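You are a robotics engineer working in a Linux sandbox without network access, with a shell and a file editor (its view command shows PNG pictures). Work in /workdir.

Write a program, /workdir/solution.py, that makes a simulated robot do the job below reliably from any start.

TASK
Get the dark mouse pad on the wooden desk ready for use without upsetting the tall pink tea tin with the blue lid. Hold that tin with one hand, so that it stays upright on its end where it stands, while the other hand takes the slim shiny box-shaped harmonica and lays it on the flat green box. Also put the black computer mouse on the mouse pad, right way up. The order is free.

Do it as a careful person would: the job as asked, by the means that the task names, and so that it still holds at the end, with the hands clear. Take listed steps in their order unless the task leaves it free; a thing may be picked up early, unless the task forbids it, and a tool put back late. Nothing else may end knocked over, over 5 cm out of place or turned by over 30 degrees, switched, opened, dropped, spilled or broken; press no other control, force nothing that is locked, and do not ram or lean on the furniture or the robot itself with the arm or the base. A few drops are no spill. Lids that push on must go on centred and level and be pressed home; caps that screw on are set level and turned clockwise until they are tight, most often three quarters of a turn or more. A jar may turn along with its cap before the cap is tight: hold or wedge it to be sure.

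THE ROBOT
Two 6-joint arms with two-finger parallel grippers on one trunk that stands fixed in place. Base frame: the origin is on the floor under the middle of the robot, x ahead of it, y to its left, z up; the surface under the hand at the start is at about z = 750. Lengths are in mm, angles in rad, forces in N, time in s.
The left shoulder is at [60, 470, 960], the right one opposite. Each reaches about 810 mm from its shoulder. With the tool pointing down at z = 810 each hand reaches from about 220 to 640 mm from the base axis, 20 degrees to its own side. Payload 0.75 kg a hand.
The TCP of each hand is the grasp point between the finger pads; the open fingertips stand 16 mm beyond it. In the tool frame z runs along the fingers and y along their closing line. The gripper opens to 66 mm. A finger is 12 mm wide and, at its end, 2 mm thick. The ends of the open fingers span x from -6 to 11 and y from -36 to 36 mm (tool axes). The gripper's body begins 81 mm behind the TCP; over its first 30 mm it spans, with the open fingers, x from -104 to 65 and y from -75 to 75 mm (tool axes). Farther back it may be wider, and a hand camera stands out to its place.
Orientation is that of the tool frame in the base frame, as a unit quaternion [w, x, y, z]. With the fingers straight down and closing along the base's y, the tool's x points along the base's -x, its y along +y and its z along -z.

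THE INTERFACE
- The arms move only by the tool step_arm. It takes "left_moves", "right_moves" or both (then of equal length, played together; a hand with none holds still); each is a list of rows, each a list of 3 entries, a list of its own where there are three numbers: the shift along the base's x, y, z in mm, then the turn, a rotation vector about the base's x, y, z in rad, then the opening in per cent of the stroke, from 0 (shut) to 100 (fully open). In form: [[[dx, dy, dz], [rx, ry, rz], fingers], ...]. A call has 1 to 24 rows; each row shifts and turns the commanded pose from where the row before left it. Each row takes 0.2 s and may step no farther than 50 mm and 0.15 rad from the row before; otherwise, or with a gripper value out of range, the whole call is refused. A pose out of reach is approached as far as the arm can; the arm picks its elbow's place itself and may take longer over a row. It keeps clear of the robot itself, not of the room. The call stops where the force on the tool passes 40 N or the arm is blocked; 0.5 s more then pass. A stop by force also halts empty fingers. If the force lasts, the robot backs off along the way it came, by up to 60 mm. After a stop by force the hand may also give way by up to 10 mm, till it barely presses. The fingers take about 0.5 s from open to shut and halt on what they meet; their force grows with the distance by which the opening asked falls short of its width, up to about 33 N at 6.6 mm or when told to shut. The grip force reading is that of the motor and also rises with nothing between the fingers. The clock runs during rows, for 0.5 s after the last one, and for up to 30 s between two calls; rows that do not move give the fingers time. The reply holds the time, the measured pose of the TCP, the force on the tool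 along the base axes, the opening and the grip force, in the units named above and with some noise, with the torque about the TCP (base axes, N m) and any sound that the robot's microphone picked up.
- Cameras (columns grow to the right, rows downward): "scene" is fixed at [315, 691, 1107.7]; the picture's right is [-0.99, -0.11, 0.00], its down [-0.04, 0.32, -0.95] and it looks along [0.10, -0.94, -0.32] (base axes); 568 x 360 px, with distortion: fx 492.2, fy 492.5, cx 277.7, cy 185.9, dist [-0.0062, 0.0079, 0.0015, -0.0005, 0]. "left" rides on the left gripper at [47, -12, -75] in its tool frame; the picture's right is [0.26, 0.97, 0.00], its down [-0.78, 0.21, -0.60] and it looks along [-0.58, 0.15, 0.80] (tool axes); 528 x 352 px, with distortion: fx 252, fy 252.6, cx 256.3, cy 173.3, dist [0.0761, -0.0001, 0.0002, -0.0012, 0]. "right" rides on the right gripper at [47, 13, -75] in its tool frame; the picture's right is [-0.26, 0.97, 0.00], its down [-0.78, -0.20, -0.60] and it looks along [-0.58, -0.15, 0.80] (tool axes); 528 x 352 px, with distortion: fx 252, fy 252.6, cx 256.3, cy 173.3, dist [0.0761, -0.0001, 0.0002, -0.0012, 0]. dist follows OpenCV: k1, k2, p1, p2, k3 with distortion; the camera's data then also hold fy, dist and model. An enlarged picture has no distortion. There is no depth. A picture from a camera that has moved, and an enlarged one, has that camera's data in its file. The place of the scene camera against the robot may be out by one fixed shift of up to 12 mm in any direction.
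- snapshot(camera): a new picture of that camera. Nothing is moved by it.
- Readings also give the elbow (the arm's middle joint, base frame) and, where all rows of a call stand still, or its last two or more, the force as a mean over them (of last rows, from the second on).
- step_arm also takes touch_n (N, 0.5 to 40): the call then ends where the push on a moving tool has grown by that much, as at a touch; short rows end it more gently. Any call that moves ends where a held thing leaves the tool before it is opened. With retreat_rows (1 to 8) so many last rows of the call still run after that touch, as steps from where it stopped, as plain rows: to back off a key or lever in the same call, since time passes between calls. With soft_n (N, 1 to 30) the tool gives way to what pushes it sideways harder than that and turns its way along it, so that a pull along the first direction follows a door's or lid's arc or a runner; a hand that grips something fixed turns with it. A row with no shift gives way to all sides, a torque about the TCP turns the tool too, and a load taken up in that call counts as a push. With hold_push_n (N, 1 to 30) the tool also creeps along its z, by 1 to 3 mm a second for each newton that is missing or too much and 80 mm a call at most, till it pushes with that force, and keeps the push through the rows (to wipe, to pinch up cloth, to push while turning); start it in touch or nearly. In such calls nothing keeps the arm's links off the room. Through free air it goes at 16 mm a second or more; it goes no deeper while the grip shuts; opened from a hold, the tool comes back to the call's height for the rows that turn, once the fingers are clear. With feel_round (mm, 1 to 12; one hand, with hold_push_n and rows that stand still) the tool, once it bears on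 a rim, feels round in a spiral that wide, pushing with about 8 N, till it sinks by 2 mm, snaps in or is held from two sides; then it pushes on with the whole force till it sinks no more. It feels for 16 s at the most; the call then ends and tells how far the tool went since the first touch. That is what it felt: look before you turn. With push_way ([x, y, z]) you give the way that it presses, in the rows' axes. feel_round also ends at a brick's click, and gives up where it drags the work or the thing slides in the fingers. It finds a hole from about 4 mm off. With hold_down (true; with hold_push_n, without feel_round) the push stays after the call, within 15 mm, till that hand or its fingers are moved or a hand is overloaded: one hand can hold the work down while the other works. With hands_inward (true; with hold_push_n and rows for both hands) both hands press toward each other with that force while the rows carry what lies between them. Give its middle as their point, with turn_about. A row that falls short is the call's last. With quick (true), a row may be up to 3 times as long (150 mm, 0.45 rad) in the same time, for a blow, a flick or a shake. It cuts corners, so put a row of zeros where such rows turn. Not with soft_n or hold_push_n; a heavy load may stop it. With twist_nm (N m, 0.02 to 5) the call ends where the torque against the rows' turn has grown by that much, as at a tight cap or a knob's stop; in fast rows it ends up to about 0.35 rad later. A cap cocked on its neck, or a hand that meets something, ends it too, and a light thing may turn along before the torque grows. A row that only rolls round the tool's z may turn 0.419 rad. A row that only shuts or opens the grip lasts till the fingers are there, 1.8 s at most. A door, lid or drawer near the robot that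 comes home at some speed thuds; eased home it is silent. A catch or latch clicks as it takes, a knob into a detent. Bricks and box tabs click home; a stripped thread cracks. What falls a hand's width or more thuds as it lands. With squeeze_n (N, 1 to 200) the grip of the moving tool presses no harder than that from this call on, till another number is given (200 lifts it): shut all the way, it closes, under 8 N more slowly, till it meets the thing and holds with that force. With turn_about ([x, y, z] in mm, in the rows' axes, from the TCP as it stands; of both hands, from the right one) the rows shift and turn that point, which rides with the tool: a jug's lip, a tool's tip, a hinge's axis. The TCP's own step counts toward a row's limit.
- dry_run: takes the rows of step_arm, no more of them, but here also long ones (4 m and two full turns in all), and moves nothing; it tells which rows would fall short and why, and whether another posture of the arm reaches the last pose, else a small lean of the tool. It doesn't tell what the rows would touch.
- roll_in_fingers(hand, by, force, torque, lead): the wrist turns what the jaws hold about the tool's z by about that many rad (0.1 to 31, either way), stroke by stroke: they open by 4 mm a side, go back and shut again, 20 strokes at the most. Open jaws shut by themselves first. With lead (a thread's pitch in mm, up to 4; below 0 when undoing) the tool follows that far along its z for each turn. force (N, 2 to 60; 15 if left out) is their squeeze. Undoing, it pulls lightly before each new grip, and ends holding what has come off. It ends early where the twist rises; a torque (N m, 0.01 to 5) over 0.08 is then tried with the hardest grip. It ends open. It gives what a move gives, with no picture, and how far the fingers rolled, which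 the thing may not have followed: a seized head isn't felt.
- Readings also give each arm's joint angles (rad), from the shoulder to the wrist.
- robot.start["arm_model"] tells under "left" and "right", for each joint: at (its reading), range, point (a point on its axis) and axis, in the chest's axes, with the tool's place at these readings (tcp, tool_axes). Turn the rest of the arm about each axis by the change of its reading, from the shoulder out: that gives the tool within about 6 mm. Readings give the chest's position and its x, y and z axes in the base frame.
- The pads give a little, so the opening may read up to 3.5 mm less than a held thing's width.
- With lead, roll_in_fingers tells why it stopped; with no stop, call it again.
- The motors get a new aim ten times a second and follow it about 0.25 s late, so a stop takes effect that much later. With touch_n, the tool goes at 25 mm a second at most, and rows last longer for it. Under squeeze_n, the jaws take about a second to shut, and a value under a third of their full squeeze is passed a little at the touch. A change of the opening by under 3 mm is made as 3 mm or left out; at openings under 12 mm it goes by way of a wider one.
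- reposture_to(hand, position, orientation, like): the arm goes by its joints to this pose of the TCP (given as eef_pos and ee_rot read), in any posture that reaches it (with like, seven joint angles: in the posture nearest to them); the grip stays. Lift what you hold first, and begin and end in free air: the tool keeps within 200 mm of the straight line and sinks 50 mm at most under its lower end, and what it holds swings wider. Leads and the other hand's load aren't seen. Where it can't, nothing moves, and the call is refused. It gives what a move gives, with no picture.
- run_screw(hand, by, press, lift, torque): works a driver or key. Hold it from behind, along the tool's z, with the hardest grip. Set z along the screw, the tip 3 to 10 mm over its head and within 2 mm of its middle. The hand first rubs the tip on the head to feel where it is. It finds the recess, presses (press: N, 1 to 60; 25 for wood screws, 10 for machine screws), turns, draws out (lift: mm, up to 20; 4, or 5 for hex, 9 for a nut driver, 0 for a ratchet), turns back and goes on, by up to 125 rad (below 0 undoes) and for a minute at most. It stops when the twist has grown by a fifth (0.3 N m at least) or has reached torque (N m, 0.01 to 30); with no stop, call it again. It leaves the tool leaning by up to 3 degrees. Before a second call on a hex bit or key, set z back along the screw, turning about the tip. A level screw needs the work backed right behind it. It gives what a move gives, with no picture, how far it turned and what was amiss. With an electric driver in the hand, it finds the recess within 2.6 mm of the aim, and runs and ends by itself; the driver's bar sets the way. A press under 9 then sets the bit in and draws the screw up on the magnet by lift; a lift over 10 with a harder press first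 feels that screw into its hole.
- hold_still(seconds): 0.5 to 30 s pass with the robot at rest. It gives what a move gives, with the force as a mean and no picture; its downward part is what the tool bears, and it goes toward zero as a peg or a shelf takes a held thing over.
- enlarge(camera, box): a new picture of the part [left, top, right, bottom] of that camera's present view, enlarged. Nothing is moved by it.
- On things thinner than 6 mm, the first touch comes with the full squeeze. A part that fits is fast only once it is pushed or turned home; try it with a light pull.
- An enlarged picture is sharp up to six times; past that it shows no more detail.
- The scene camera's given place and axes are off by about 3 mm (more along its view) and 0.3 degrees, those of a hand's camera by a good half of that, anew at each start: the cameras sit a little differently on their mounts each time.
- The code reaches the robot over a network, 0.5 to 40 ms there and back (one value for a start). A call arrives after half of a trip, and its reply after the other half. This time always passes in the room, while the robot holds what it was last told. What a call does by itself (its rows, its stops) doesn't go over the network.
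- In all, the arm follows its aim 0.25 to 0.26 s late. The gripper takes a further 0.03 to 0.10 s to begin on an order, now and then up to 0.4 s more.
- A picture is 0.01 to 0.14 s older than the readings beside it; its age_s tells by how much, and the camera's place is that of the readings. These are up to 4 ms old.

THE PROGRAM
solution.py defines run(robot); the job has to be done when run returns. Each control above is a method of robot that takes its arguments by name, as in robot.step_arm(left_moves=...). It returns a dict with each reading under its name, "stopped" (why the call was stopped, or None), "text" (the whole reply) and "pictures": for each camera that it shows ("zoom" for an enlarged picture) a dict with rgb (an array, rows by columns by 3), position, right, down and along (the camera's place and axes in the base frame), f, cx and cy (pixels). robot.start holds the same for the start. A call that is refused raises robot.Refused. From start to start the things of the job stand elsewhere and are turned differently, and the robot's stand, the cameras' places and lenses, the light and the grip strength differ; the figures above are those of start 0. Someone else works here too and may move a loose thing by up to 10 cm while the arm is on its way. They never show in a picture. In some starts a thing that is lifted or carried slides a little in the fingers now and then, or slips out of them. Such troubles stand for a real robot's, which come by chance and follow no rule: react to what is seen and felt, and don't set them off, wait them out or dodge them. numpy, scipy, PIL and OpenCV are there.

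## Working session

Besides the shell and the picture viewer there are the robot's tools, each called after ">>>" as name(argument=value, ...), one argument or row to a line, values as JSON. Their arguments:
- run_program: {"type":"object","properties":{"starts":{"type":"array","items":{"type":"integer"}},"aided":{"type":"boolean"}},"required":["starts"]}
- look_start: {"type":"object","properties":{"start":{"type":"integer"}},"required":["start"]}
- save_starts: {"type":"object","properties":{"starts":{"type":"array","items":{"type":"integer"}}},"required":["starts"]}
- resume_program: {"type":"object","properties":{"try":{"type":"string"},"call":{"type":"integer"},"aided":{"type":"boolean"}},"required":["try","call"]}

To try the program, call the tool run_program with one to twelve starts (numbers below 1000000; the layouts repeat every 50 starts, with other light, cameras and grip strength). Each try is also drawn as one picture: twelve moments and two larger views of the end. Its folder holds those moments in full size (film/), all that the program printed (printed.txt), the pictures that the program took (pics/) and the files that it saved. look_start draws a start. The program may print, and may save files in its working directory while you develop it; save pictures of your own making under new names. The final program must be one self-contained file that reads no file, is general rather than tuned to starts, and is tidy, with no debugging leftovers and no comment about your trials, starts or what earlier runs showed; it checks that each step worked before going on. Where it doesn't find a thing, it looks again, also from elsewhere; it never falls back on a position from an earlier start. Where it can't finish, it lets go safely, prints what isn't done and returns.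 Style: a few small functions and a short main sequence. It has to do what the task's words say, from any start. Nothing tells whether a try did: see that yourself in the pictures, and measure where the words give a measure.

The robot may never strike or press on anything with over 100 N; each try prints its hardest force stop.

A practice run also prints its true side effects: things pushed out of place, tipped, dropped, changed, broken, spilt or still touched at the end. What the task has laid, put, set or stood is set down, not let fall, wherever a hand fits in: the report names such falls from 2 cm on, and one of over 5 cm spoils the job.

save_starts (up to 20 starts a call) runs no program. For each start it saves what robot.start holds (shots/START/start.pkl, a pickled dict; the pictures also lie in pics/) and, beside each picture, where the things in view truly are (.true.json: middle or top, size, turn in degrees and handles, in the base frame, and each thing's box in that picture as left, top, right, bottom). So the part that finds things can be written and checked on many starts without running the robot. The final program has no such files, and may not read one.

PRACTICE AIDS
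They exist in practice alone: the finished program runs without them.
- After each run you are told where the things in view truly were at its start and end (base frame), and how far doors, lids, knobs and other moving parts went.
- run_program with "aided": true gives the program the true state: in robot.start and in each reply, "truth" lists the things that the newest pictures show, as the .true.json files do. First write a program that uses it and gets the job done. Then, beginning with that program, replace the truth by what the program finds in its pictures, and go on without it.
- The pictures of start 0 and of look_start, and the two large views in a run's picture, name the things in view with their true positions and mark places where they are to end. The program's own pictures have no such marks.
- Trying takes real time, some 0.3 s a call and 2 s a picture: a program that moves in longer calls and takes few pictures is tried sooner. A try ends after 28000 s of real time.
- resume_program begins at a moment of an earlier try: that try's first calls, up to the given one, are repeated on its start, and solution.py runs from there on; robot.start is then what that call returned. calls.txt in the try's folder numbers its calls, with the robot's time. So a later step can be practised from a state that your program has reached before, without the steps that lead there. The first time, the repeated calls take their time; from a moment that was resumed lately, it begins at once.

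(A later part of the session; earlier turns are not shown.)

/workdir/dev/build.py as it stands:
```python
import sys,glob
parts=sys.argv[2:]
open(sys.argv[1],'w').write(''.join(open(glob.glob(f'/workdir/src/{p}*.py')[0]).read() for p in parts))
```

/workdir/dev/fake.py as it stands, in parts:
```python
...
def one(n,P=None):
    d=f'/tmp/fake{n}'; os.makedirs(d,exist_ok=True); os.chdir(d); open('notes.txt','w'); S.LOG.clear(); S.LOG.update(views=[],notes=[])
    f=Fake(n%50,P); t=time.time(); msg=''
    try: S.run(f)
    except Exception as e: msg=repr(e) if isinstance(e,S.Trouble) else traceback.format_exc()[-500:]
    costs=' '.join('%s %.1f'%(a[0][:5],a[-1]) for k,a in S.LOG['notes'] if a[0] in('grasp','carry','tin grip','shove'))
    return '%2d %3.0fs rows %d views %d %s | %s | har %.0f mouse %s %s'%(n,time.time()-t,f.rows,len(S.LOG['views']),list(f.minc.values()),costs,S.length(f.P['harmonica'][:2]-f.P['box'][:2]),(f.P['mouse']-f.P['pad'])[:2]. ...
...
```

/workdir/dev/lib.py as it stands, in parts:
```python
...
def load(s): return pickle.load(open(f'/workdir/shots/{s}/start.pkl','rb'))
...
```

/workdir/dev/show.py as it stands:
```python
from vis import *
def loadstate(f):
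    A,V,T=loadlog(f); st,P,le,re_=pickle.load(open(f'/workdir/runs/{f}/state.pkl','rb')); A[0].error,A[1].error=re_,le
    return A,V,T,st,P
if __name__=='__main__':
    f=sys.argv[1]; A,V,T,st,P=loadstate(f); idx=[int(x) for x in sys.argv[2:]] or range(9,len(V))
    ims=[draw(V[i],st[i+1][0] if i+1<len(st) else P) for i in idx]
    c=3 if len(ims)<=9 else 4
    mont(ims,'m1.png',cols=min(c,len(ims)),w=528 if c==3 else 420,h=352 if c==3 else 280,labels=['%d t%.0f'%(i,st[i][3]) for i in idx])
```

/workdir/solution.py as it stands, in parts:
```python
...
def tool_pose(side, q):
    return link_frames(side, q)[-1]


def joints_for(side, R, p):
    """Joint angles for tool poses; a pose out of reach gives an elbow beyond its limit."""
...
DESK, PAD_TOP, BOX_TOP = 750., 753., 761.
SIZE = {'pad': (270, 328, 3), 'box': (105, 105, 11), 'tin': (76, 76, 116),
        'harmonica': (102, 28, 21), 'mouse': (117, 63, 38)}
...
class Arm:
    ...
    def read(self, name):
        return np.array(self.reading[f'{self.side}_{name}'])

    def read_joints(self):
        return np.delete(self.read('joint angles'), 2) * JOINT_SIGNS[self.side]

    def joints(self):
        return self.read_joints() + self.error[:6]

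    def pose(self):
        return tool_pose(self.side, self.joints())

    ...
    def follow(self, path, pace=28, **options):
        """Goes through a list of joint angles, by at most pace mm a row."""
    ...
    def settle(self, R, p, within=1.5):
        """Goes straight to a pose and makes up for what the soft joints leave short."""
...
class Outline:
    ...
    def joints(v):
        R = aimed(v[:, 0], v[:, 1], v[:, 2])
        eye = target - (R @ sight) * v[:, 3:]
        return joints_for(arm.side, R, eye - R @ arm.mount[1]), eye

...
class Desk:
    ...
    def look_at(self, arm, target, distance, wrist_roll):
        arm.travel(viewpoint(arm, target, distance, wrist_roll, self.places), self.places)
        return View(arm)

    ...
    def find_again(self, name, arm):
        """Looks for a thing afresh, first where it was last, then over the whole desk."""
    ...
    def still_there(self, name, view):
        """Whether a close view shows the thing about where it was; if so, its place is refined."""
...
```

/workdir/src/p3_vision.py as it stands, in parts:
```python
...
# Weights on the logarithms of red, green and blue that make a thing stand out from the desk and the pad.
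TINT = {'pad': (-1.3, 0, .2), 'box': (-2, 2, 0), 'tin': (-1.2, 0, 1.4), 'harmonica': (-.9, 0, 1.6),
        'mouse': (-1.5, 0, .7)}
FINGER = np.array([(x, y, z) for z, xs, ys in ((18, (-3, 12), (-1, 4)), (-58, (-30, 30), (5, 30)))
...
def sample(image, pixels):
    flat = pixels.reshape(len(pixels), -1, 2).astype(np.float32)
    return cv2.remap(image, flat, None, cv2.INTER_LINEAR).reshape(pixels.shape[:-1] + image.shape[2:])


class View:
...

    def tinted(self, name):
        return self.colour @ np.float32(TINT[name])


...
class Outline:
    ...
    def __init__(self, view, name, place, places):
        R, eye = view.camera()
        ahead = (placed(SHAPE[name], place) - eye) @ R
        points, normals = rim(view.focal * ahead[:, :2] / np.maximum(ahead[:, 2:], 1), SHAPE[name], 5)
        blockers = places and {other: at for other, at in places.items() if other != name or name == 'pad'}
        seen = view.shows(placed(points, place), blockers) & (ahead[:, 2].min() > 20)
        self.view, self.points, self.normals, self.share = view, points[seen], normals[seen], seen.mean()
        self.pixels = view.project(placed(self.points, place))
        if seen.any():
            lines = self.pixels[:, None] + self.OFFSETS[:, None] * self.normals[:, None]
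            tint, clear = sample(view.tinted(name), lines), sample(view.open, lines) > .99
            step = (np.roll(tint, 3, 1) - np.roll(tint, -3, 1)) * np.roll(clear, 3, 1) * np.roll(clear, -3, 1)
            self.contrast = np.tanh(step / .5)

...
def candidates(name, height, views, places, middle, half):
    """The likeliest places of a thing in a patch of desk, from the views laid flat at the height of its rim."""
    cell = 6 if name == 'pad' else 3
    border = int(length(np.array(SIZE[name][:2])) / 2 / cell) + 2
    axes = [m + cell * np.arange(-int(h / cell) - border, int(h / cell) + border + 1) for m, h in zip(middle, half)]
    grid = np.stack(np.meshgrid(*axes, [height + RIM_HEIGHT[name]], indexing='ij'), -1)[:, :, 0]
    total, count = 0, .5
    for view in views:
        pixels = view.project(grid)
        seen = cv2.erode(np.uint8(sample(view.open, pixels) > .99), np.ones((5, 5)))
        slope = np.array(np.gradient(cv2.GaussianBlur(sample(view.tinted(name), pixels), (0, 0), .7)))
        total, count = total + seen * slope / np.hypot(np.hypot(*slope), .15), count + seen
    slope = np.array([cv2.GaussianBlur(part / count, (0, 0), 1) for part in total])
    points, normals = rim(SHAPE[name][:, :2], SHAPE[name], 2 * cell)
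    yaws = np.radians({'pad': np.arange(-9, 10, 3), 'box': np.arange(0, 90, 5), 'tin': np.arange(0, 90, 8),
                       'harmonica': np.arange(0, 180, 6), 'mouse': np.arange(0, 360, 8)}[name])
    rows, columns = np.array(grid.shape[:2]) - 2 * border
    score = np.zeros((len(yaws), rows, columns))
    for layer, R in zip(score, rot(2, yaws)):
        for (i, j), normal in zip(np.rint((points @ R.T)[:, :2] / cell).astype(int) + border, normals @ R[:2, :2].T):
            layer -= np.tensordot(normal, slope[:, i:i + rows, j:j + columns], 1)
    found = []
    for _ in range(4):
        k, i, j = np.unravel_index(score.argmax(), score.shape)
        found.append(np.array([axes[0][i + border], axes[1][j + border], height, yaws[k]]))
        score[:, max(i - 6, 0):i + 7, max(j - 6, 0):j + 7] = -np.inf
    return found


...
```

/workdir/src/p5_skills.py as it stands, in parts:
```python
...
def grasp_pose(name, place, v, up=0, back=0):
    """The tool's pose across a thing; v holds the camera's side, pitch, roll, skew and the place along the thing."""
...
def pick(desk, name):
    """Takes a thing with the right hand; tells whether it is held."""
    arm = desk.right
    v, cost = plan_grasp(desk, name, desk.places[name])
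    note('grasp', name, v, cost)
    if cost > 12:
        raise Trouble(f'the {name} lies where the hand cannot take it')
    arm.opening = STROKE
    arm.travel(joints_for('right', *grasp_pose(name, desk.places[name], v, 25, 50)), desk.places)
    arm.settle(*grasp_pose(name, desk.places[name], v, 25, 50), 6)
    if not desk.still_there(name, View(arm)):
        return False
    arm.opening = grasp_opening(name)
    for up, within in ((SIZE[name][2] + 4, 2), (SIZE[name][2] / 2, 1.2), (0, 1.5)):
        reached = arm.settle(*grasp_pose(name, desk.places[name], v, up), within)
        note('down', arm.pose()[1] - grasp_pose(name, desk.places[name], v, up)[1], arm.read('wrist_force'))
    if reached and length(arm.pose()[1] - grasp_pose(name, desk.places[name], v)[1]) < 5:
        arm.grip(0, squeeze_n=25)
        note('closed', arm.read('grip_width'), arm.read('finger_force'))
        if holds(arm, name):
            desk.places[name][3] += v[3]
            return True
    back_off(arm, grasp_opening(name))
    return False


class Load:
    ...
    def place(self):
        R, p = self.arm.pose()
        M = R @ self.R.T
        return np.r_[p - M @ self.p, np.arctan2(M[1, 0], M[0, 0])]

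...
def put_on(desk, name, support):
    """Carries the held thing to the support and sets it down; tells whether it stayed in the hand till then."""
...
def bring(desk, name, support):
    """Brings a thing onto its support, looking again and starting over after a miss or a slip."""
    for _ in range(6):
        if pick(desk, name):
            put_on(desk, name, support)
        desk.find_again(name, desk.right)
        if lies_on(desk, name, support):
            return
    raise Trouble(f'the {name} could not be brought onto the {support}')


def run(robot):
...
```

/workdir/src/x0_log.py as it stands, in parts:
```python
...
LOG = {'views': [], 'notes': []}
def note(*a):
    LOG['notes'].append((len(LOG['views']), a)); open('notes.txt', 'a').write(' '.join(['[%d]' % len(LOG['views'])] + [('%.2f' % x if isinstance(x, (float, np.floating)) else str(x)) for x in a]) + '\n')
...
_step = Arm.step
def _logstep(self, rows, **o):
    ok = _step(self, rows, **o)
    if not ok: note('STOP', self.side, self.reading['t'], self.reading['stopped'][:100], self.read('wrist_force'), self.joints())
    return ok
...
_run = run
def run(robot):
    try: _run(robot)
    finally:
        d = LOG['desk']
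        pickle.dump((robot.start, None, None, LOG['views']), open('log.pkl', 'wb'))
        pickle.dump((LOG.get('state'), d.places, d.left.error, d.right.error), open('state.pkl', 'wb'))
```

View /workdir/dev/m1.png

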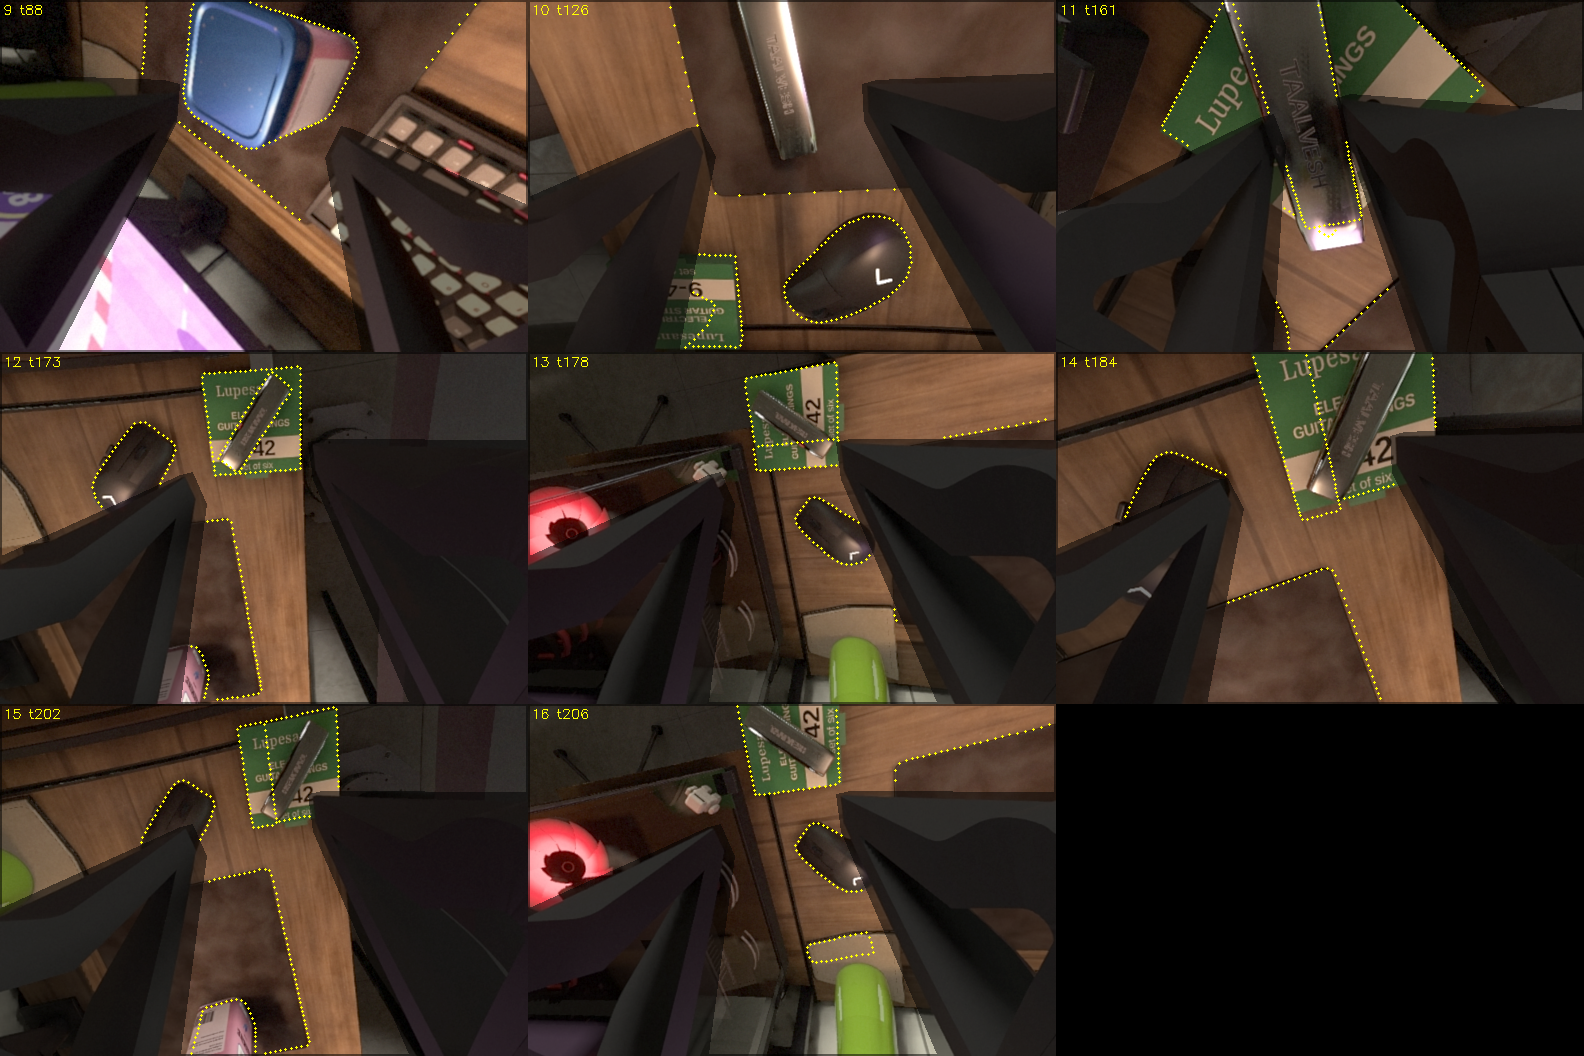

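View /workdir/runs/011_start5/film.png

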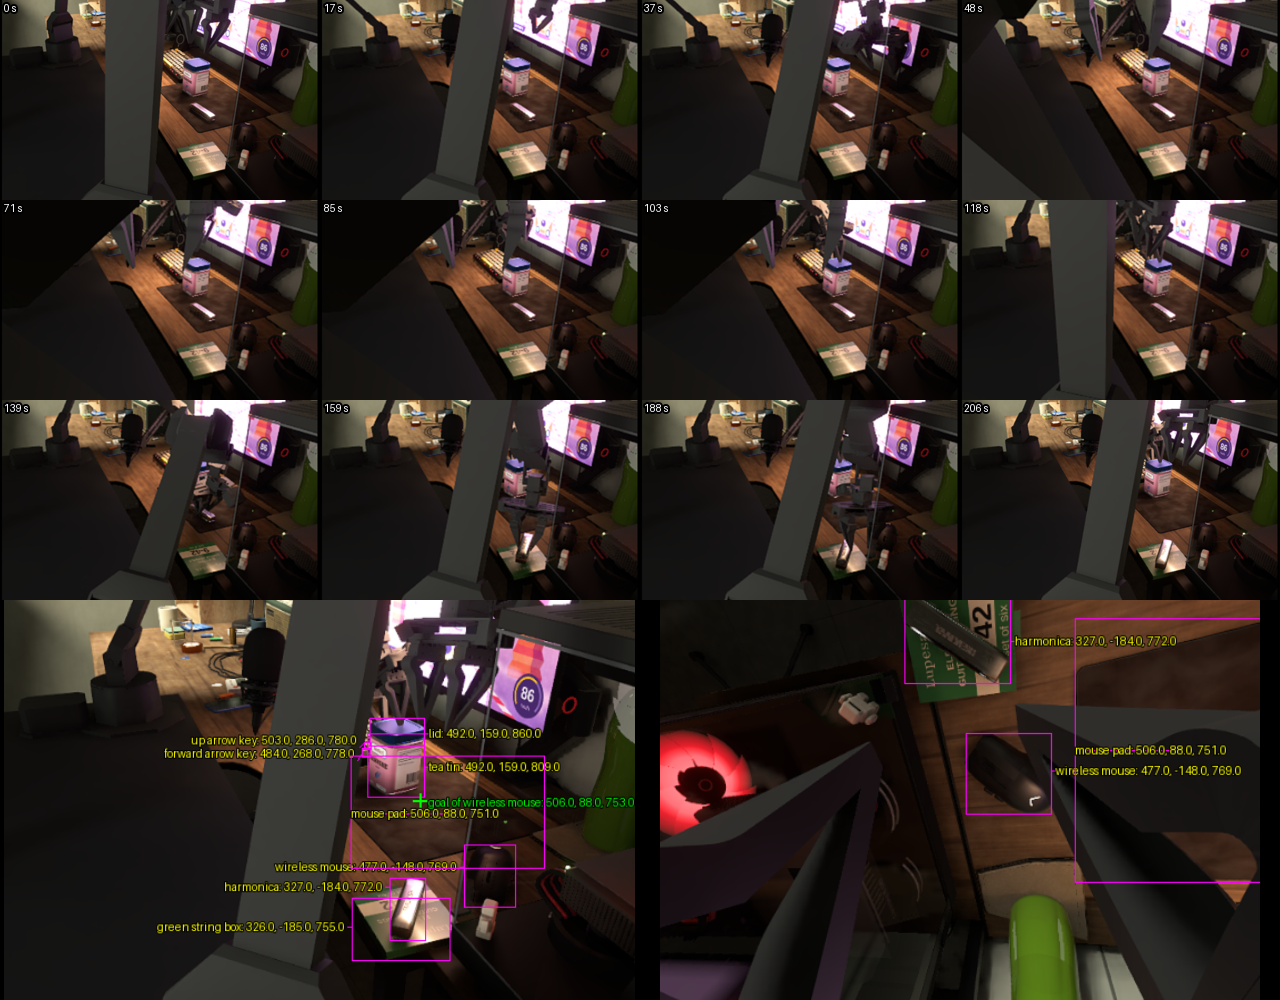

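```bash
cd /workdir; python - <<'E'
s=open('src/p3_vision.py').read()
s=s.replace("'harmonica': (-.9, 0, 1.6),\n        'mouse': (-1.5, 0, .7)}","'harmonica': (-1.4, 0, 1.6),\n        'mouse': (-1.5, 0, .7)}\nTINT_ON_BOX = (2.5, -2.5, 0)")
s=s.replace("""    def tinted(self, name):
        return self.colour @ np.float32(TINT[name])""","""    def tinted(self, name, height):
        return self.colour @ np.float32(TINT_ON_BOX if height >= BOX_TOP else TINT[name])""")
s=s.replace("sample(view.tinted(name), lines)","sample(view.tinted(name, place[2]), lines)").replace("sample(view.tinted(name), pixels)","sample(view.tinted(name, height), pixels)")
open('src/p3_vision.py','w').write(s)
s=open('src/p5_skills.py').read()
s=s.replace("""        if pick(desk, name):
            put_on(desk, name, support)
        desk.find_again(name, desk.right)
""","""        laid = pick(desk, name) and put_on(desk, name, support)
        desk.sightings[name] = []
        if not (laid and desk.still_there(name, desk.look_at(desk.right, desk.places[name][:3], 240, desk.right.joints()[5]))):
            desk.find_again(name, desk.right)
""")
s=s.replace("""    for up, within in ((SIZE[name][2] + 4, 2), (SIZE[name][2] / 2, 1.2), (0, 1.5)):
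        reached = arm.settle(*grasp_pose(name, desk.places[name], v, up), within)
        note('down', arm.pose()[1] - grasp_pose(name, desk.places[name], v, up)[1], arm.read('wrist_force'))
    if reached and length""","""    for up, within in ((SIZE[name][2] + 4, 2.5), (SIZE[name][2] / 2, 1.5)):
        arm.settle(*grasp_pose(name, desk.places[name], v, up), within)
    arm.follow([joints_for('right', *grasp_pose(name, desk.places[name], v))], 5, touch_n=14)
    note('down', arm.pose()[1] - grasp_pose(name, desk.places[name], v)[1], arm.read('wrist_force'))
    if length""")
open('src/p5_skills.py','w').write(s)
s=open('src/x0_log.py').read()
s=s.replace("""    ok = _step(self, rows, **o)
""","""    before = tool_pose(self.side, self.read_joints()); ok = _step(self, rows, **o); r = self.reading
    T = {t['name']: (t.get('centre', t.get('top')), t.get('yaw')) for t in r.get('truth') or [] if t['name'] in ('tea tin', 'harmonica', 'wireless mouse', 'green string box', 'mouse pad')}
    LOG.setdefault('steps', []).append(dict(side=self.side, t=r['t'], n=len(rows), shift=np.sum([a for a, b in rows], 0), spin=np.sum([b for a, b in rows], 0), before=before, after=tool_pose(self.side, self.read_joints()), pose=self.pose(), opening=self.opening, o=o, truth=T, views=len(LOG['views']),
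        r={k: v for k, v in r.items() if k not in ('text', 'truth', 'pictures')}))
""")
s=s.replace("        pickle.dump((LOG.get('state')","        pickle.dump(LOG.get('steps'), open('steps.pkl', 'wb'))\n        pickle.dump((LOG.get('state')")
s=s.replace("    try: _run(robot)\n","    try: _run(robot)\n    except Trouble as e: print('TROUBLE', e); LOG['trouble'] = e\n")
open('src/x0_log.py','w').write(s)
s=open('dev/fake.py').read()
s=s.replace("try: S.run(f)","try: S.run(f); msg=S.LOG.get('trouble','')")
open('dev/fake.py','w').write(s)
E
python dev/build.py solution.py p1 p2 p3 p4 p5 x0; cd dev; cat > steps.py <<'E'
import pickle,sys,numpy as np
np.set_printoptions(precision=1,suppress=True,linewidth=200)
S=pickle.load(open(f'../runs/{sys.argv[1]}/steps.pkl','rb')); a,b=float(sys.argv[2]),float(sys.argv[3]); name=sys.argv[4] if len(sys.argv)>4 else 'tea tin'
for s in S:
    if a<=s['t']<=b:
        h=s['side']; r=s['r']
        print('%.0f'%s['t'],h[0],s['n'],'cmd',s['shift'],'got',s['after'][1]-s['before'][1],'F',r[h+'_wrist_force'],'w',r[h+'_grip_width'],r[h+'_finger_force'],s['truth'].get(name),'L',r['left_eef_pos'] if name=='tea tin' else '',*s['o'])
E
export OMP_NUM_THREADS=1 OPENBLAS_NUM_THREADS=1; python fake.py 5 3
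```

```text
 5  16s rows 708 views 16 [13, 98, 35] | tin g 0.0 grasp 0.1 carry 0.8 grasp 2.1 carry 1.8 | har 1 mouse [-54. -60.] 
 3  17s rows 728 views 16 [13, 74, 52] | tin g 0.0 grasp 1.1 carry 2.1 grasp 0.0 carry 2.3 | har 1 mouse [-42. -86.] 
```

>>> run_program(
  starts=[5,10],
  aided=true,
)

```text
start 5: the program ran to its end; ended at 392 s after 177 calls; force stops 0; side effects: none; picture: runs/012_start5/film.png
truly, at the start (base frame, mm): tea tin middle [490.0, 169.0, 809.0], turned -83.0 degrees; harmonica middle [431.0, 11.0, 763.0], turned -79.0 degrees; green string box middle [326.0, -186.0, 755.0], turned 177.0 degrees; wireless mouse middle [477.0, -148.0, 769.0], turned 136.0 degrees; mouse pad top [505.0, 91.0, 753.0], turned -90.0 degrees; foam windscreen middle [294.0, 292.0, 981.0], turned 136.0 degrees; microphone middle [287.0, 287.0, 949.0], turned to -0.0 degrees (shut -25.0, open 25.0); lid middle [490.0, 169.0, 860.0], turned -83.0 degrees; microphone plug middle [269.0, 273.0, 866.0], turned -90.0 degrees; computer glass door middle [492.0, -257.0, 958.0], turned to 0.0 degrees (shut 0.0, open 42.0); microphone cable middle [295.0, 296.0, 868.0]; boom head middle [339.0, 347.0, 903.0], turned to -0.0 degrees (shut -45.0, open 12.0); toy robot middle [363.0, -281.0, 820.0], turned -140.0 degrees; green string box flap middle [326.0, -185.0, 761.0], turned to -0.0 degrees (shut 0.0, open 150.0); second mouse button middle [445.0, -159.0, 773.0], slid to -0.0 (shut 0.0, open 1.0); scroll wheel middle [455.0, -171.0, 772.0], turned to 0.0 degrees (shut 0.0, open 360.0)
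truly, at the end (base frame, mm): tea tin middle [493.0, 161.0, 809.0], turned -83.0 degrees; harmonica middle [322.0, -184.0, 772.0], turned 40.0 degrees; green string box middle [320.0, -186.0, 755.0], turned 177.0 degrees; wireless mouse middle [442.0, 19.0, 772.0], turned 119.0 degrees; mouse pad top [506.0, 88.0, 753.0], turned -90.0 degrees; foam windscreen middle [294.0, 292.0, 981.0], turned 136.0 degrees; microphone middle [287.0, 287.0, 949.0], turned to -0.0 degrees (shut -25.0, open 25.0); boom upper arm middle [468.0, 480.0, 965.0], turned to 0.0 degrees (shut -12.0, open 45.0); boom head middle [339.0, 347.0, 903.0], turned to -0.0 degrees (shut -45.0, open 12.0); furry clip microphone middle [517.0, 530.0, 1009.0], turned -90.0 degrees; boom upper link middle [483.0, 496.0, 945.0], turned to 0.0 degrees (shut -12.0, open 45.0); microphone cable middle [295.0, 296.0, 868.0]; microphone plug middle [269.0, 273.0, 866.0], turned -90.0 degrees; toy robot middle [363.0, -281.0, 820.0], turned -140.0 degrees; computer glass door middle [492.0, -257.0, 958.0], turned to 0.0 degrees (shut 0.0, open 42.0); lower case fan middle [405.0, -460.0, 864.0], turned to 0.0 degrees (shut 0.0, open 360.0)
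truly, parts that move: microphone turns from -25 (shut) to 25 (open) degrees: -0 at the start, -0 to -0 on the way, -0 at the end; computer glass door turns from 0 (shut) to 42 (open) degrees: 0 at the start, 0 to 0 on the way, 0 at the end; boom head turns from -45 (shut) to 12 (open) degrees: -0 at the start, -0 to -0 on the way, -0 at the end; green string box flap turns from 0 (shut) to 150 (open) degrees: -0 at the start, -0 to -0 on the way, -0 at the end; second mouse button slides from 0 (shut) to 1 (open) mm: -0 at the start, -0 to -0 on the way, -0 at the end; scroll wheel turns from 0 (shut) to 360 (open) degrees: 0 at the start, 0 to 0 on the way, -0 at the end; forward arrow key slides from 0 (shut) to 4 (open) mm: -0 at the start, -0 to -0 on the way, -0 at the end; end key slides from 0 (shut) to 4 (open) mm: -0 at the start, -0 to -0 on the way, -0 at the end

start 10: the program ran to its end; ended at 229 s after 105 calls; force stops 0; side effects: tea tin is still touched; tea tin/cap is still touched; picture: runs/012_start10/film.png
truly, at the start (base frame, mm): tea tin middle [488.0, 140.0, 809.0], turned -44.0 degrees; harmonica middle [471.0, 27.0, 763.0], turned 52.0 degrees; green string box middle [363.0, -161.0, 755.0], turned -13.0 degrees; wireless mouse middle [487.0, -150.0, 769.0], turned 14.0 degrees; mouse pad top [505.0, 91.0, 753.0], turned -90.0 degrees; foam windscreen middle [294.0, 292.0, 981.0], turned 136.0 degrees; microphone middle [287.0, 287.0, 949.0], turned to -0.0 degrees (shut -25.0, open 25.0); microphone mute button middle [257.0, 275.0, 925.0], slid to -0.0 (shut 0.0, open 2.0); microphone plug middle [269.0, 273.0, 866.0], turned -90.0 degrees; computer glass door middle [492.0, -257.0, 958.0], turned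 to 0.0 degrees (shut 0.0, open 42.0); microphone cable middle [295.0, 296.0, 868.0]; lid middle [488.0, 140.0, 860.0], turned -44.0 degrees; boom head middle [339.0, 347.0, 903.0], turned to -0.0 degrees (shut -45.0, open 12.0); toy robot middle [363.0, -281.0, 820.0], turned -140.0 degrees; green string box flap middle [363.0, -162.0, 761.0], turned to -0.0 degrees (shut 0.0, open 150.0); mouse forward button middle [455.0, -143.0, 769.0], slid to -0.0 (shut 0.0, open 1.0)
truly, at the end (base frame, mm): tea tin middle [481.0, 132.0, 809.0], turned -41.0 degrees; harmonica middle [470.0, 24.0, 763.0], turned 52.0 degrees; green string box middle [363.0, -161.0, 755.0], turned -13.0 degrees; wireless mouse middle [487.0, -150.0, 769.0], turned 14.0 degrees; mouse pad top [503.0, 88.0, 753.0], turned -90.0 degrees; lid middle [481.0, 132.0, 860.0], turned -41.0 degrees; mouse pad middle [503.0, 88.0, 751.0], turned -89.0 degrees; end key middle [503.0, 267.0, 780.0], slid to -0.0 (shut 0.0, open 4.0); page down key middle [522.0, 266.0, 782.0], slid to -0.0 (shut 0.0, open 4.0); forward arrow key middle [484.0, 268.0, 778.0], slid to -0.0 (shut 0.0, open 4.0); page up key middle [541.0, 266.0, 784.0], slid to -0.0 (shut 0.0, open 4.0); home key middle [560.0, 265.0, 786.0], slid to -0.0 (shut 0.0, open 4.0); up arrow key middle [503.0, 286.0, 780.0], slid to -0.0 (shut 0.0, open 4.0); down arrow key middle [484.0, 287.0, 778.0], slid to -0.0 (shut 0.0, open 4.0); backslash key middle [541.0, 290.0, 784.0], slid to -0.0 (shut 0.0, open 4.0); enter key middle [523.0, 297.0, 782.0], slid to -0.0 (shut 0.0, open 4.0)
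truly, parts that move: microphone turns from -25 (shut) to 25 (open) degrees: -0 at the start, -0 to -0 on the way, -0 at the end; microphone mute button slides from 0 (shut) to 2 (open) mm: -0 at the start, -0 to -0 on the way, -0 at the end; computer glass door turns from 0 (shut) to 42 (open) degrees: 0 at the start, 0 to 0 on the way, 0 at the end; boom head turns from -45 (shut) to 12 (open) degrees: -0 at the start, -0 to -0 on the way, -0 at the end; green string box flap turns from 0 (shut) to 150 (open) degrees: -0 at the start, -0 to -0 on the way, -0 at the end; mouse forward button slides from 0 (shut) to 1 (open) mm: -0 at the start, -0 to -0 on the way, -0 at the end; forward arrow key slides from 0 (shut) to 4 (open) mm: -0 at the start, -0 to -0 on the way, -0 at the end; end key slides from 0 (shut) to 4 (open) mm: -0 at the start, -0 to -0 on the way, -0 at the end
TROUBLE the harmonica lies where the hand cannot take it
```

```bash
cd /workdir/dev; tail -n +7 ../runs/012_start5/notes.txt | cut -c1-130; echo; tail -n +7 ../runs/012_start10/notes.txt | cut -c1-130; python steps.py 012_start5 84 165 | cut -c1-190;  python show.py 012_start10
```

```text
[9] tin grip [ 3.99  0.62 -0.    0.62] 0.00
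[10] close tin [ 2.48 -2.53  0.    0.01] 0.75
[10] pressed [1.38 0.08 3.98] [-9.3  5.6  8.5] 55.1
[10] held [ 1.88 -1.3   4.28] [-6.6  5.1  9.1] 52.5 4.6
[10] grasp harmonica [ 0.95 -0.22 -0.02 -0.   -2.64] 0.12
[11] close harmonica [ 1.14  2.76  0.   -0.02] 0.61
[11] down [-0.17 -0.55  4.77] [5.9 7.7 3.2]
[11] closed 27.3 22.3
[11] carry [ 0.    0.    2.05 -4.15 -0.09  0.    0.12] 0.60
[12] in hand (array([ 323.63, -185.83,  781.16,   -2.43]), np.float32(0.42100653)) [ 331.82 -182.88  781.16   -2.41] 27.3
[12] close box [-2.82 -0.02  0.   -0.02] 0.80
[12] set [0.   0.   1.16 0.  ] [1.8 2.3 8.6] 27.3
[13] close harmonica [-7.3  -0.68  0.    0.02] 0.39
[13] tin after [499.93 191.15 869.56] [ 0.6 -0.3  9.4] 51.9 4.3
[13] grasp mouse [  0.6    0.09   0.27   0.01 -26.18] 1.79
[14] close mouse [-4.63  1.79  0.   -0.12] 0.67
[14] down [ 0.76 -0.99 -0.96] [2.7 1.6 4.6]
[14] closed 57.1 22.7
[14] STOP right 194.20 stopped in row 6 (right hand): the held thing left the tool; the commanded pose is now the measured  [-0.4 
[16] search mouse [ 459.16 -161.75  750.      3.53] 0.72 [0.72, 0.0, 0.54, 0.39]
[16] grasp mouse [ -0.2    0.5    0.14  -0.02 -24.65] 1.05
[17] close mouse [-1.2   0.92  0.    0.  ] 0.65
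[17] down [-0.65  0.31  1.01] [1.5 1.4 5.5]
[17] closed 58.0 22.1
[17] STOP right 242.90 stopped in row 8 (right hand): the held thing left the tool; the commanded pose is now the measured  [-1.  
[19] search mouse [ 442.61 -171.23  750.      3.13] 0.71 [0.71, 0.5, 0.4, 0.38]
[19] grasp mouse [ -0.22   0.33   0.12  -0.02 -24.36] 0.60
[20] close mouse [-1.15  0.52  0.    0.01] 0.55
[20] down [-0.62 -0.09  0.17] [0.8 1.  5.3]
[20] closed 59.7 21.9
[20] carry [-58.91 -81.52   0.82  54.26   4.27  12.92   0.22] 3.52
[20] STOP right 296.80 stopped in row 6 (right hand): the held thing left the tool; the commanded pose is now the measured  [-3.2 
[22] search mouse [ 468.9  -140.52  750.      3.11] 0.75 [0.75, 0.66, 0.57, 0.31]
[22] grasp mouse [ -0.57   0.39   0.04  -0.01 -25.92] 0.36
[23] close mouse [-1.33  0.74  0.    0.  ] 0.63
[23] down [-1.98  1.48 -0.1 ] [-0.1  1.1  5.4]
[23] closed 59.7 22.6
[23] carry [-62.58 -66.8    0.58 -10.63  12.23   0.     0.2 ] 1.82
[24] in hand (array([452.2 ,  16.2 , 766.48,  -2.59]), np.float32(0.066167526)) [445.61  25.58 766.48  -2.6 ] 56.5
[24] set [0.   0.   4.36 0.  ] [ 6.9 11.8 14. ] 57.4
[25] close mouse [-3.47 -5.67  0.   -0.  ] 0.29
[27] search mouse [443.44  21.57 753.     3.7 ] 0.32 [0.32, 0.3, 0.0, 0.23]

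[9] tin grip [ 2.29  0.75  0.39 -0.57] 2.57
[10] close tin [-1.56 -2.25  0.    0.02] 0.87
[10] pressed [ 0.65 -2.51  3.12] [3.4 3.  8.8] 54.7
[10] held [-0.02 -2.91  2.16] [5.2 3.3 9.3] 53.6 5.3
[10] grasp harmonica [-0.9  -0.34 -0.    0.   -3.45] 0.26
[11] close harmonica [-2.    0.27  0.    0.  ] 0.43
[11] down [2.67 1.78 4.43] [4.2 3.9 4.4]
[13] search harmonica [469.84  34.07 753.     0.92] 0.35 [0.35, 0.09, 0.33, 0.22]
[13] grasp harmonica [-0.2  -0.37 -0.   -0.02 -2.87] 0.30
[14] close harmonica [-3.82 -4.44  0.    0.01] 0.42
[14] down [1.44 0.76 5.25] [3.3 3.8 5. ]
[16] search harmonica [469.13  33.98 753.     0.92] 0.38 [0.38, 0.05, 0.33, 0.24]
[16] grasp harmonica [-0.26 -0.36 -0.   -0.   -2.84] 0.28
[17] close harmonica [ 2.42 -9.73  0.    0.02] 0.41
[19] search harmonica [467.23  29.69 753.     0.95] 0.35 [0.35, 0.31, 0.09, 0.21]
[19] grasp harmonica [-0.92 -0.34  0.01 -0.01 -2.57] 0.26
[20] close harmonica [-1.01 -1.33  0.   -0.02] 0.44
[20] down [2.09 0.86 9.43] [-5.6 -6.7  2.9]
[22] search harmonica [472.33 264.89 750.     1.18] 0.91 [0.39, 0.34, 0.05, 0.91]
[22] grasp harmonica [  0.67  -1.1   -0.4    0.07 -32.  ] 4453.08
88 l 37 cmd [ -5.  119.3 -49.9] got [ -8.1 119.5 -40.7] F [18.2, -3.4, -2.3] w 66.1 0.0 ([490.0, 169.0, 809.0], -83.0) L [489.6, 240.1, 934.4]
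91 l 10 cmd [  8.7 -35.3 -44.4] got [  7.5 -32.  -30.2] F [-13.0, 5.2, 2.5] w 53.9 0.1 ([490.0, 169.0, 809.0], -83.0) L [496.8, 208.0, 904.2]
92 l 5 cmd [  1.3  -3.3 -14.2] got [  2.7  -2.7 -13.6] F [-9.3, 4.7, 3.1] w 53.9 0.1 ([490.0, 169.0, 809.0], -83.0) L [499.4, 204.8, 891.3]
93 l 2 cmd [-1.5 -0.6 -0.6] got [-1.1 -1.4 -0.3] F [-11.9, 3.9, 1.8] w 53.9 0.0 ([490.0, 169.0, 809.0], -83.0) L [498.7, 203.9, 890.9]
94 l 3 cmd [  0.4  -3.9 -12.4] got [ 1.1 -4.5 -9.6] F [0.5, 0.9, 5.3] w 53.9 0.1 ([490.0, 169.0, 809.0], -83.0) L [500.1, 200.0, 880.5]
95 l 2 cmd [-0.7  0.6 -2.8] got [ 0.   0.2 -2.5] F [-0.3, 1.6, 4.2] w 53.9 0.0 ([490.0, 169.0, 809.0], -83.0) L [499.6, 199.7, 878.2]
96 l 2 cmd [-0.1 -4.4 -4.3] got [-1.5 -2.5 -4.9] F [-8.6, 3.7, 6.6] w 54.2 0.2 ([490.0, 169.0, 809.0], -84.0) L [498.4, 197.4, 873.5]
97 l 2 cmd [ 1.4 -2.   0.6] got [ 1.6 -0.9  1. ] F [-13.9, 8.1, 5.2] w 54.5 2.1 ([490.0, 168.0, 810.0], -83.0) L [499.3, 196.2, 873.9]
99 l 8 cmd [0. 0. 0.] got [ 1.2 -0.9 -0.4] F [-9.3, 5.6, 8.5] w 55.1 3.8 ([491.0, 167.0, 810.0], -83.0) L [500.7, 195.1, 873.4] hold_push_n push_way
105 l 3 cmd [0. 0. 0.] got [ 0.5 -1.4  0.3] F [-5.1, 3.7, 8.4] w 52.8 5.1 ([492.0, 165.0, 810.0], -83.0) L [501.5, 194.4, 874.0] squeeze_n
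106 l 5 cmd [0. 0. 0.] got [0. 0. 0.] F [-6.6, 5.1, 9.1] w 52.5 4.6 ([492.0, 165.0, 810.0], -83.0) L [501.6, 194.3, 873.9] hold_down hold_push_n push_way
120 r 52 cmd [ 274.7  303.2 -243.3] got [ 269.3  298.1 -246.2] F [-16.8, -17.5, 1.9] w 66.1 0.1 ([493.0, 164.0, 809.0], -83.0) L [502.4, 193.7, 873.5]
121 r 6 cmd [5.4 5.1 3. ] got [5.2 5.6 0.8] F [-19.3, -20.8, -0.1] w 66.1 0.0 ([493.0, 164.0, 809.0], -83.0) L [502.5, 193.6, 873.5]
123 r 6 cmd [ -0.4  12.2 -46.6] got [  0.5   8.5 -46.1] F [-16.9, -20.0, 3.6] w 48.1 0.0 ([493.0, 163.0, 809.0], -83.0) L [502.6, 193.5, 873.5]
124 r 3 cmd [-0.9  3.7 -0.6] got [ 0.3  5.  -1.8] F [-19.2, -21.8, 1.8] w 48.1 0.0 ([493.0, 163.0, 809.0], -83.0) L [502.6, 193.4, 873.5]
125 r 3 cmd [ -1.3  -1.2 -13.2] got [-0.5  0.8 -8.6] F [1.9, 2.8, 4.7] w 48.1 0.1 ([493.0, 163.0, 809.0], -83.0) L [502.6, 193.3, 873.5]
126 r 3 cmd [-0.8 -2.  -4.6] got [-1.8 -2.  -6.1] F [-8.5, -8.7, 3.9] w 48.1 0.0 ([493.0, 163.0, 809.0], -83.0) L [502.5, 193.1, 873.6]
128 r 2 cmd [1.  0.  1.5] got [-0.4 -0.3 -0.7] F [-19.1, -21.4, 3.4] w 48.1 0.1 ([493.0, 163.0, 809.0], -83.0) L [502.5, 193.1, 873.6]
129 r 3 cmd [1.4 0.3 2.1] got [1.  1.5 0.2] F [-0.3, -0.8, 3.0] w 48.1 0.0 ([493.0, 163.0, 809.0], -83.0) L [502.5, 193.0, 873.6]
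130 r 2 cmd [ 0.4 -1.2  1.9] got [ 0.9 -0.8  0. ] F [0.9, 2.1, 1.0] w 48.1 0.0 ([493.0, 163.0, 809.0], -83.0) L [502.6, 193.0, 873.6]
130 r 2 cmd [-0.5 -0.5  1.9] got [-0.4 -0.4 -0.6] F [6.1, 7.8, 0.2] w 48.1 0.0 ([493.0, 163.0, 809.0], -83.0) L [502.6, 192.9, 873.6]
132 r 3 cmd [-0.2 -0.  -7.9] got [-0.3 -0.6 -3.2] F [5.9, 7.7, 3.2] w 48.1 0.0 ([493.0, 163.0, 809.0], -83.0) L [502.6, 192.8, 873.6] touch_n
133 r 3 cmd [0. 0. 0.] got [ 1.9 -0.6  1. ] F [11.0, 12.2, 4.4] w 27.3 22.3 ([493.0, 163.0, 809.0], -83.0) L [502.7, 192.8, 873.5] squeeze_n
134 r 3 cmd [ 0.1 -0.1 20. ] got [-4.6 -5.4  0.2] F [-6.3, -7.4, -6.2] w 27.3 21.6 ([493.0, 163.0, 809.0], -83.0) L [502.7, 192.6, 873.5]
136 r 7 cmd [ 4.7  5.3 19.8] got [ 4.   6.4 16.2] F [-4.7, -4.2, -7.3] w 27.3 21.8 ([493.0, 162.0, 809.0], -83.0) L [502.9, 192.8, 873.5]
150 r 51 cmd [ -99.  -182.4   11. ] got [ -96.5 -181.    24.6] F [13.7, 13.7, -7.3] w 27.3 21.7 ([494.0, 162.0, 809.0], -83.0) L [502.9, 192.2, 873.4]
152 r 8 cmd [ -2.5  -1.4 -13.6] got [-2.6 -0.  -9.4] F [10.1, 8.0, -5.3] w 27.3 22.4 ([494.0, 162.0, 809.0], -83.0) L [502.9, 192.2, 873.4]
153 r 3 cmd [  0.1  -1.3 -13.2] got [ 2.4  2.4 -3.7] F [4.1, 4.0, 2.4] w 27.3 22.8 ([494.0, 162.0, 809.0], -83.0) L [502.9, 192.1, 873.4]
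155 r 4 cmd [-2.3 -3.7 -9.5] got [-1.8 -3.6 -7.4] F [1.4, 1.9, 4.5] w 27.3 22.2 ([494.0, 162.0, 809.0], -83.0) L [502.9, 192.1, 873.4]
156 r 4 cmd [ -0.6  -0.1 -10.1] got [-0.2 -0.3 -7.9] F [1.8, 2.3, 8.6] w 27.3 21.8 ([493.0, 162.0, 809.0], -83.0) L [502.9, 192.0, 873.4]
157 r 3 cmd [0. 0. 0.] got [-0.5 -0.5 -1.6] F [-0.6, 0.2, 3.8] w 48.4 0.0 ([494.0, 162.0, 809.0], -83.0) L [502.9, 192.0, 873.4]
159 r 6 cmd [ 0.1 -0.4 45.1] got [-6.5 -6.5 26.1] F [0.4, 0.8, -8.6] w 48.4 0.0 ([494.0, 161.0, 809.0], -83.0) L [502.9, 192.0, 873.4]
161 r 6 cmd [ 6.6  6.1 19. ] got [ 7.4  7.  18.7] F [-0.2, 0.2, -8.4] w 48.4 0.1 ([494.0, 161.0, 809.0], -83.0) L [502.9, 191.9, 873.4]
163 r 9 cmd [ 4.7 13.8 86.4] got [ 9.5 15.4 84.8] F [1.4, 0.3, -9.0] w 48.4 0.0 ([493.0, 161.0, 809.0], -83.0) L [502.9, 191.8, 873.4]
165 l 3 cmd [0. 0. 0.] got [-1.   1.1 -4. ] F [0.1, 0.5, 5.8] w 66.1 0.1 ([493.0, 161.0, 809.0], -83.0) L [502.0, 192.7, 869.7]
```

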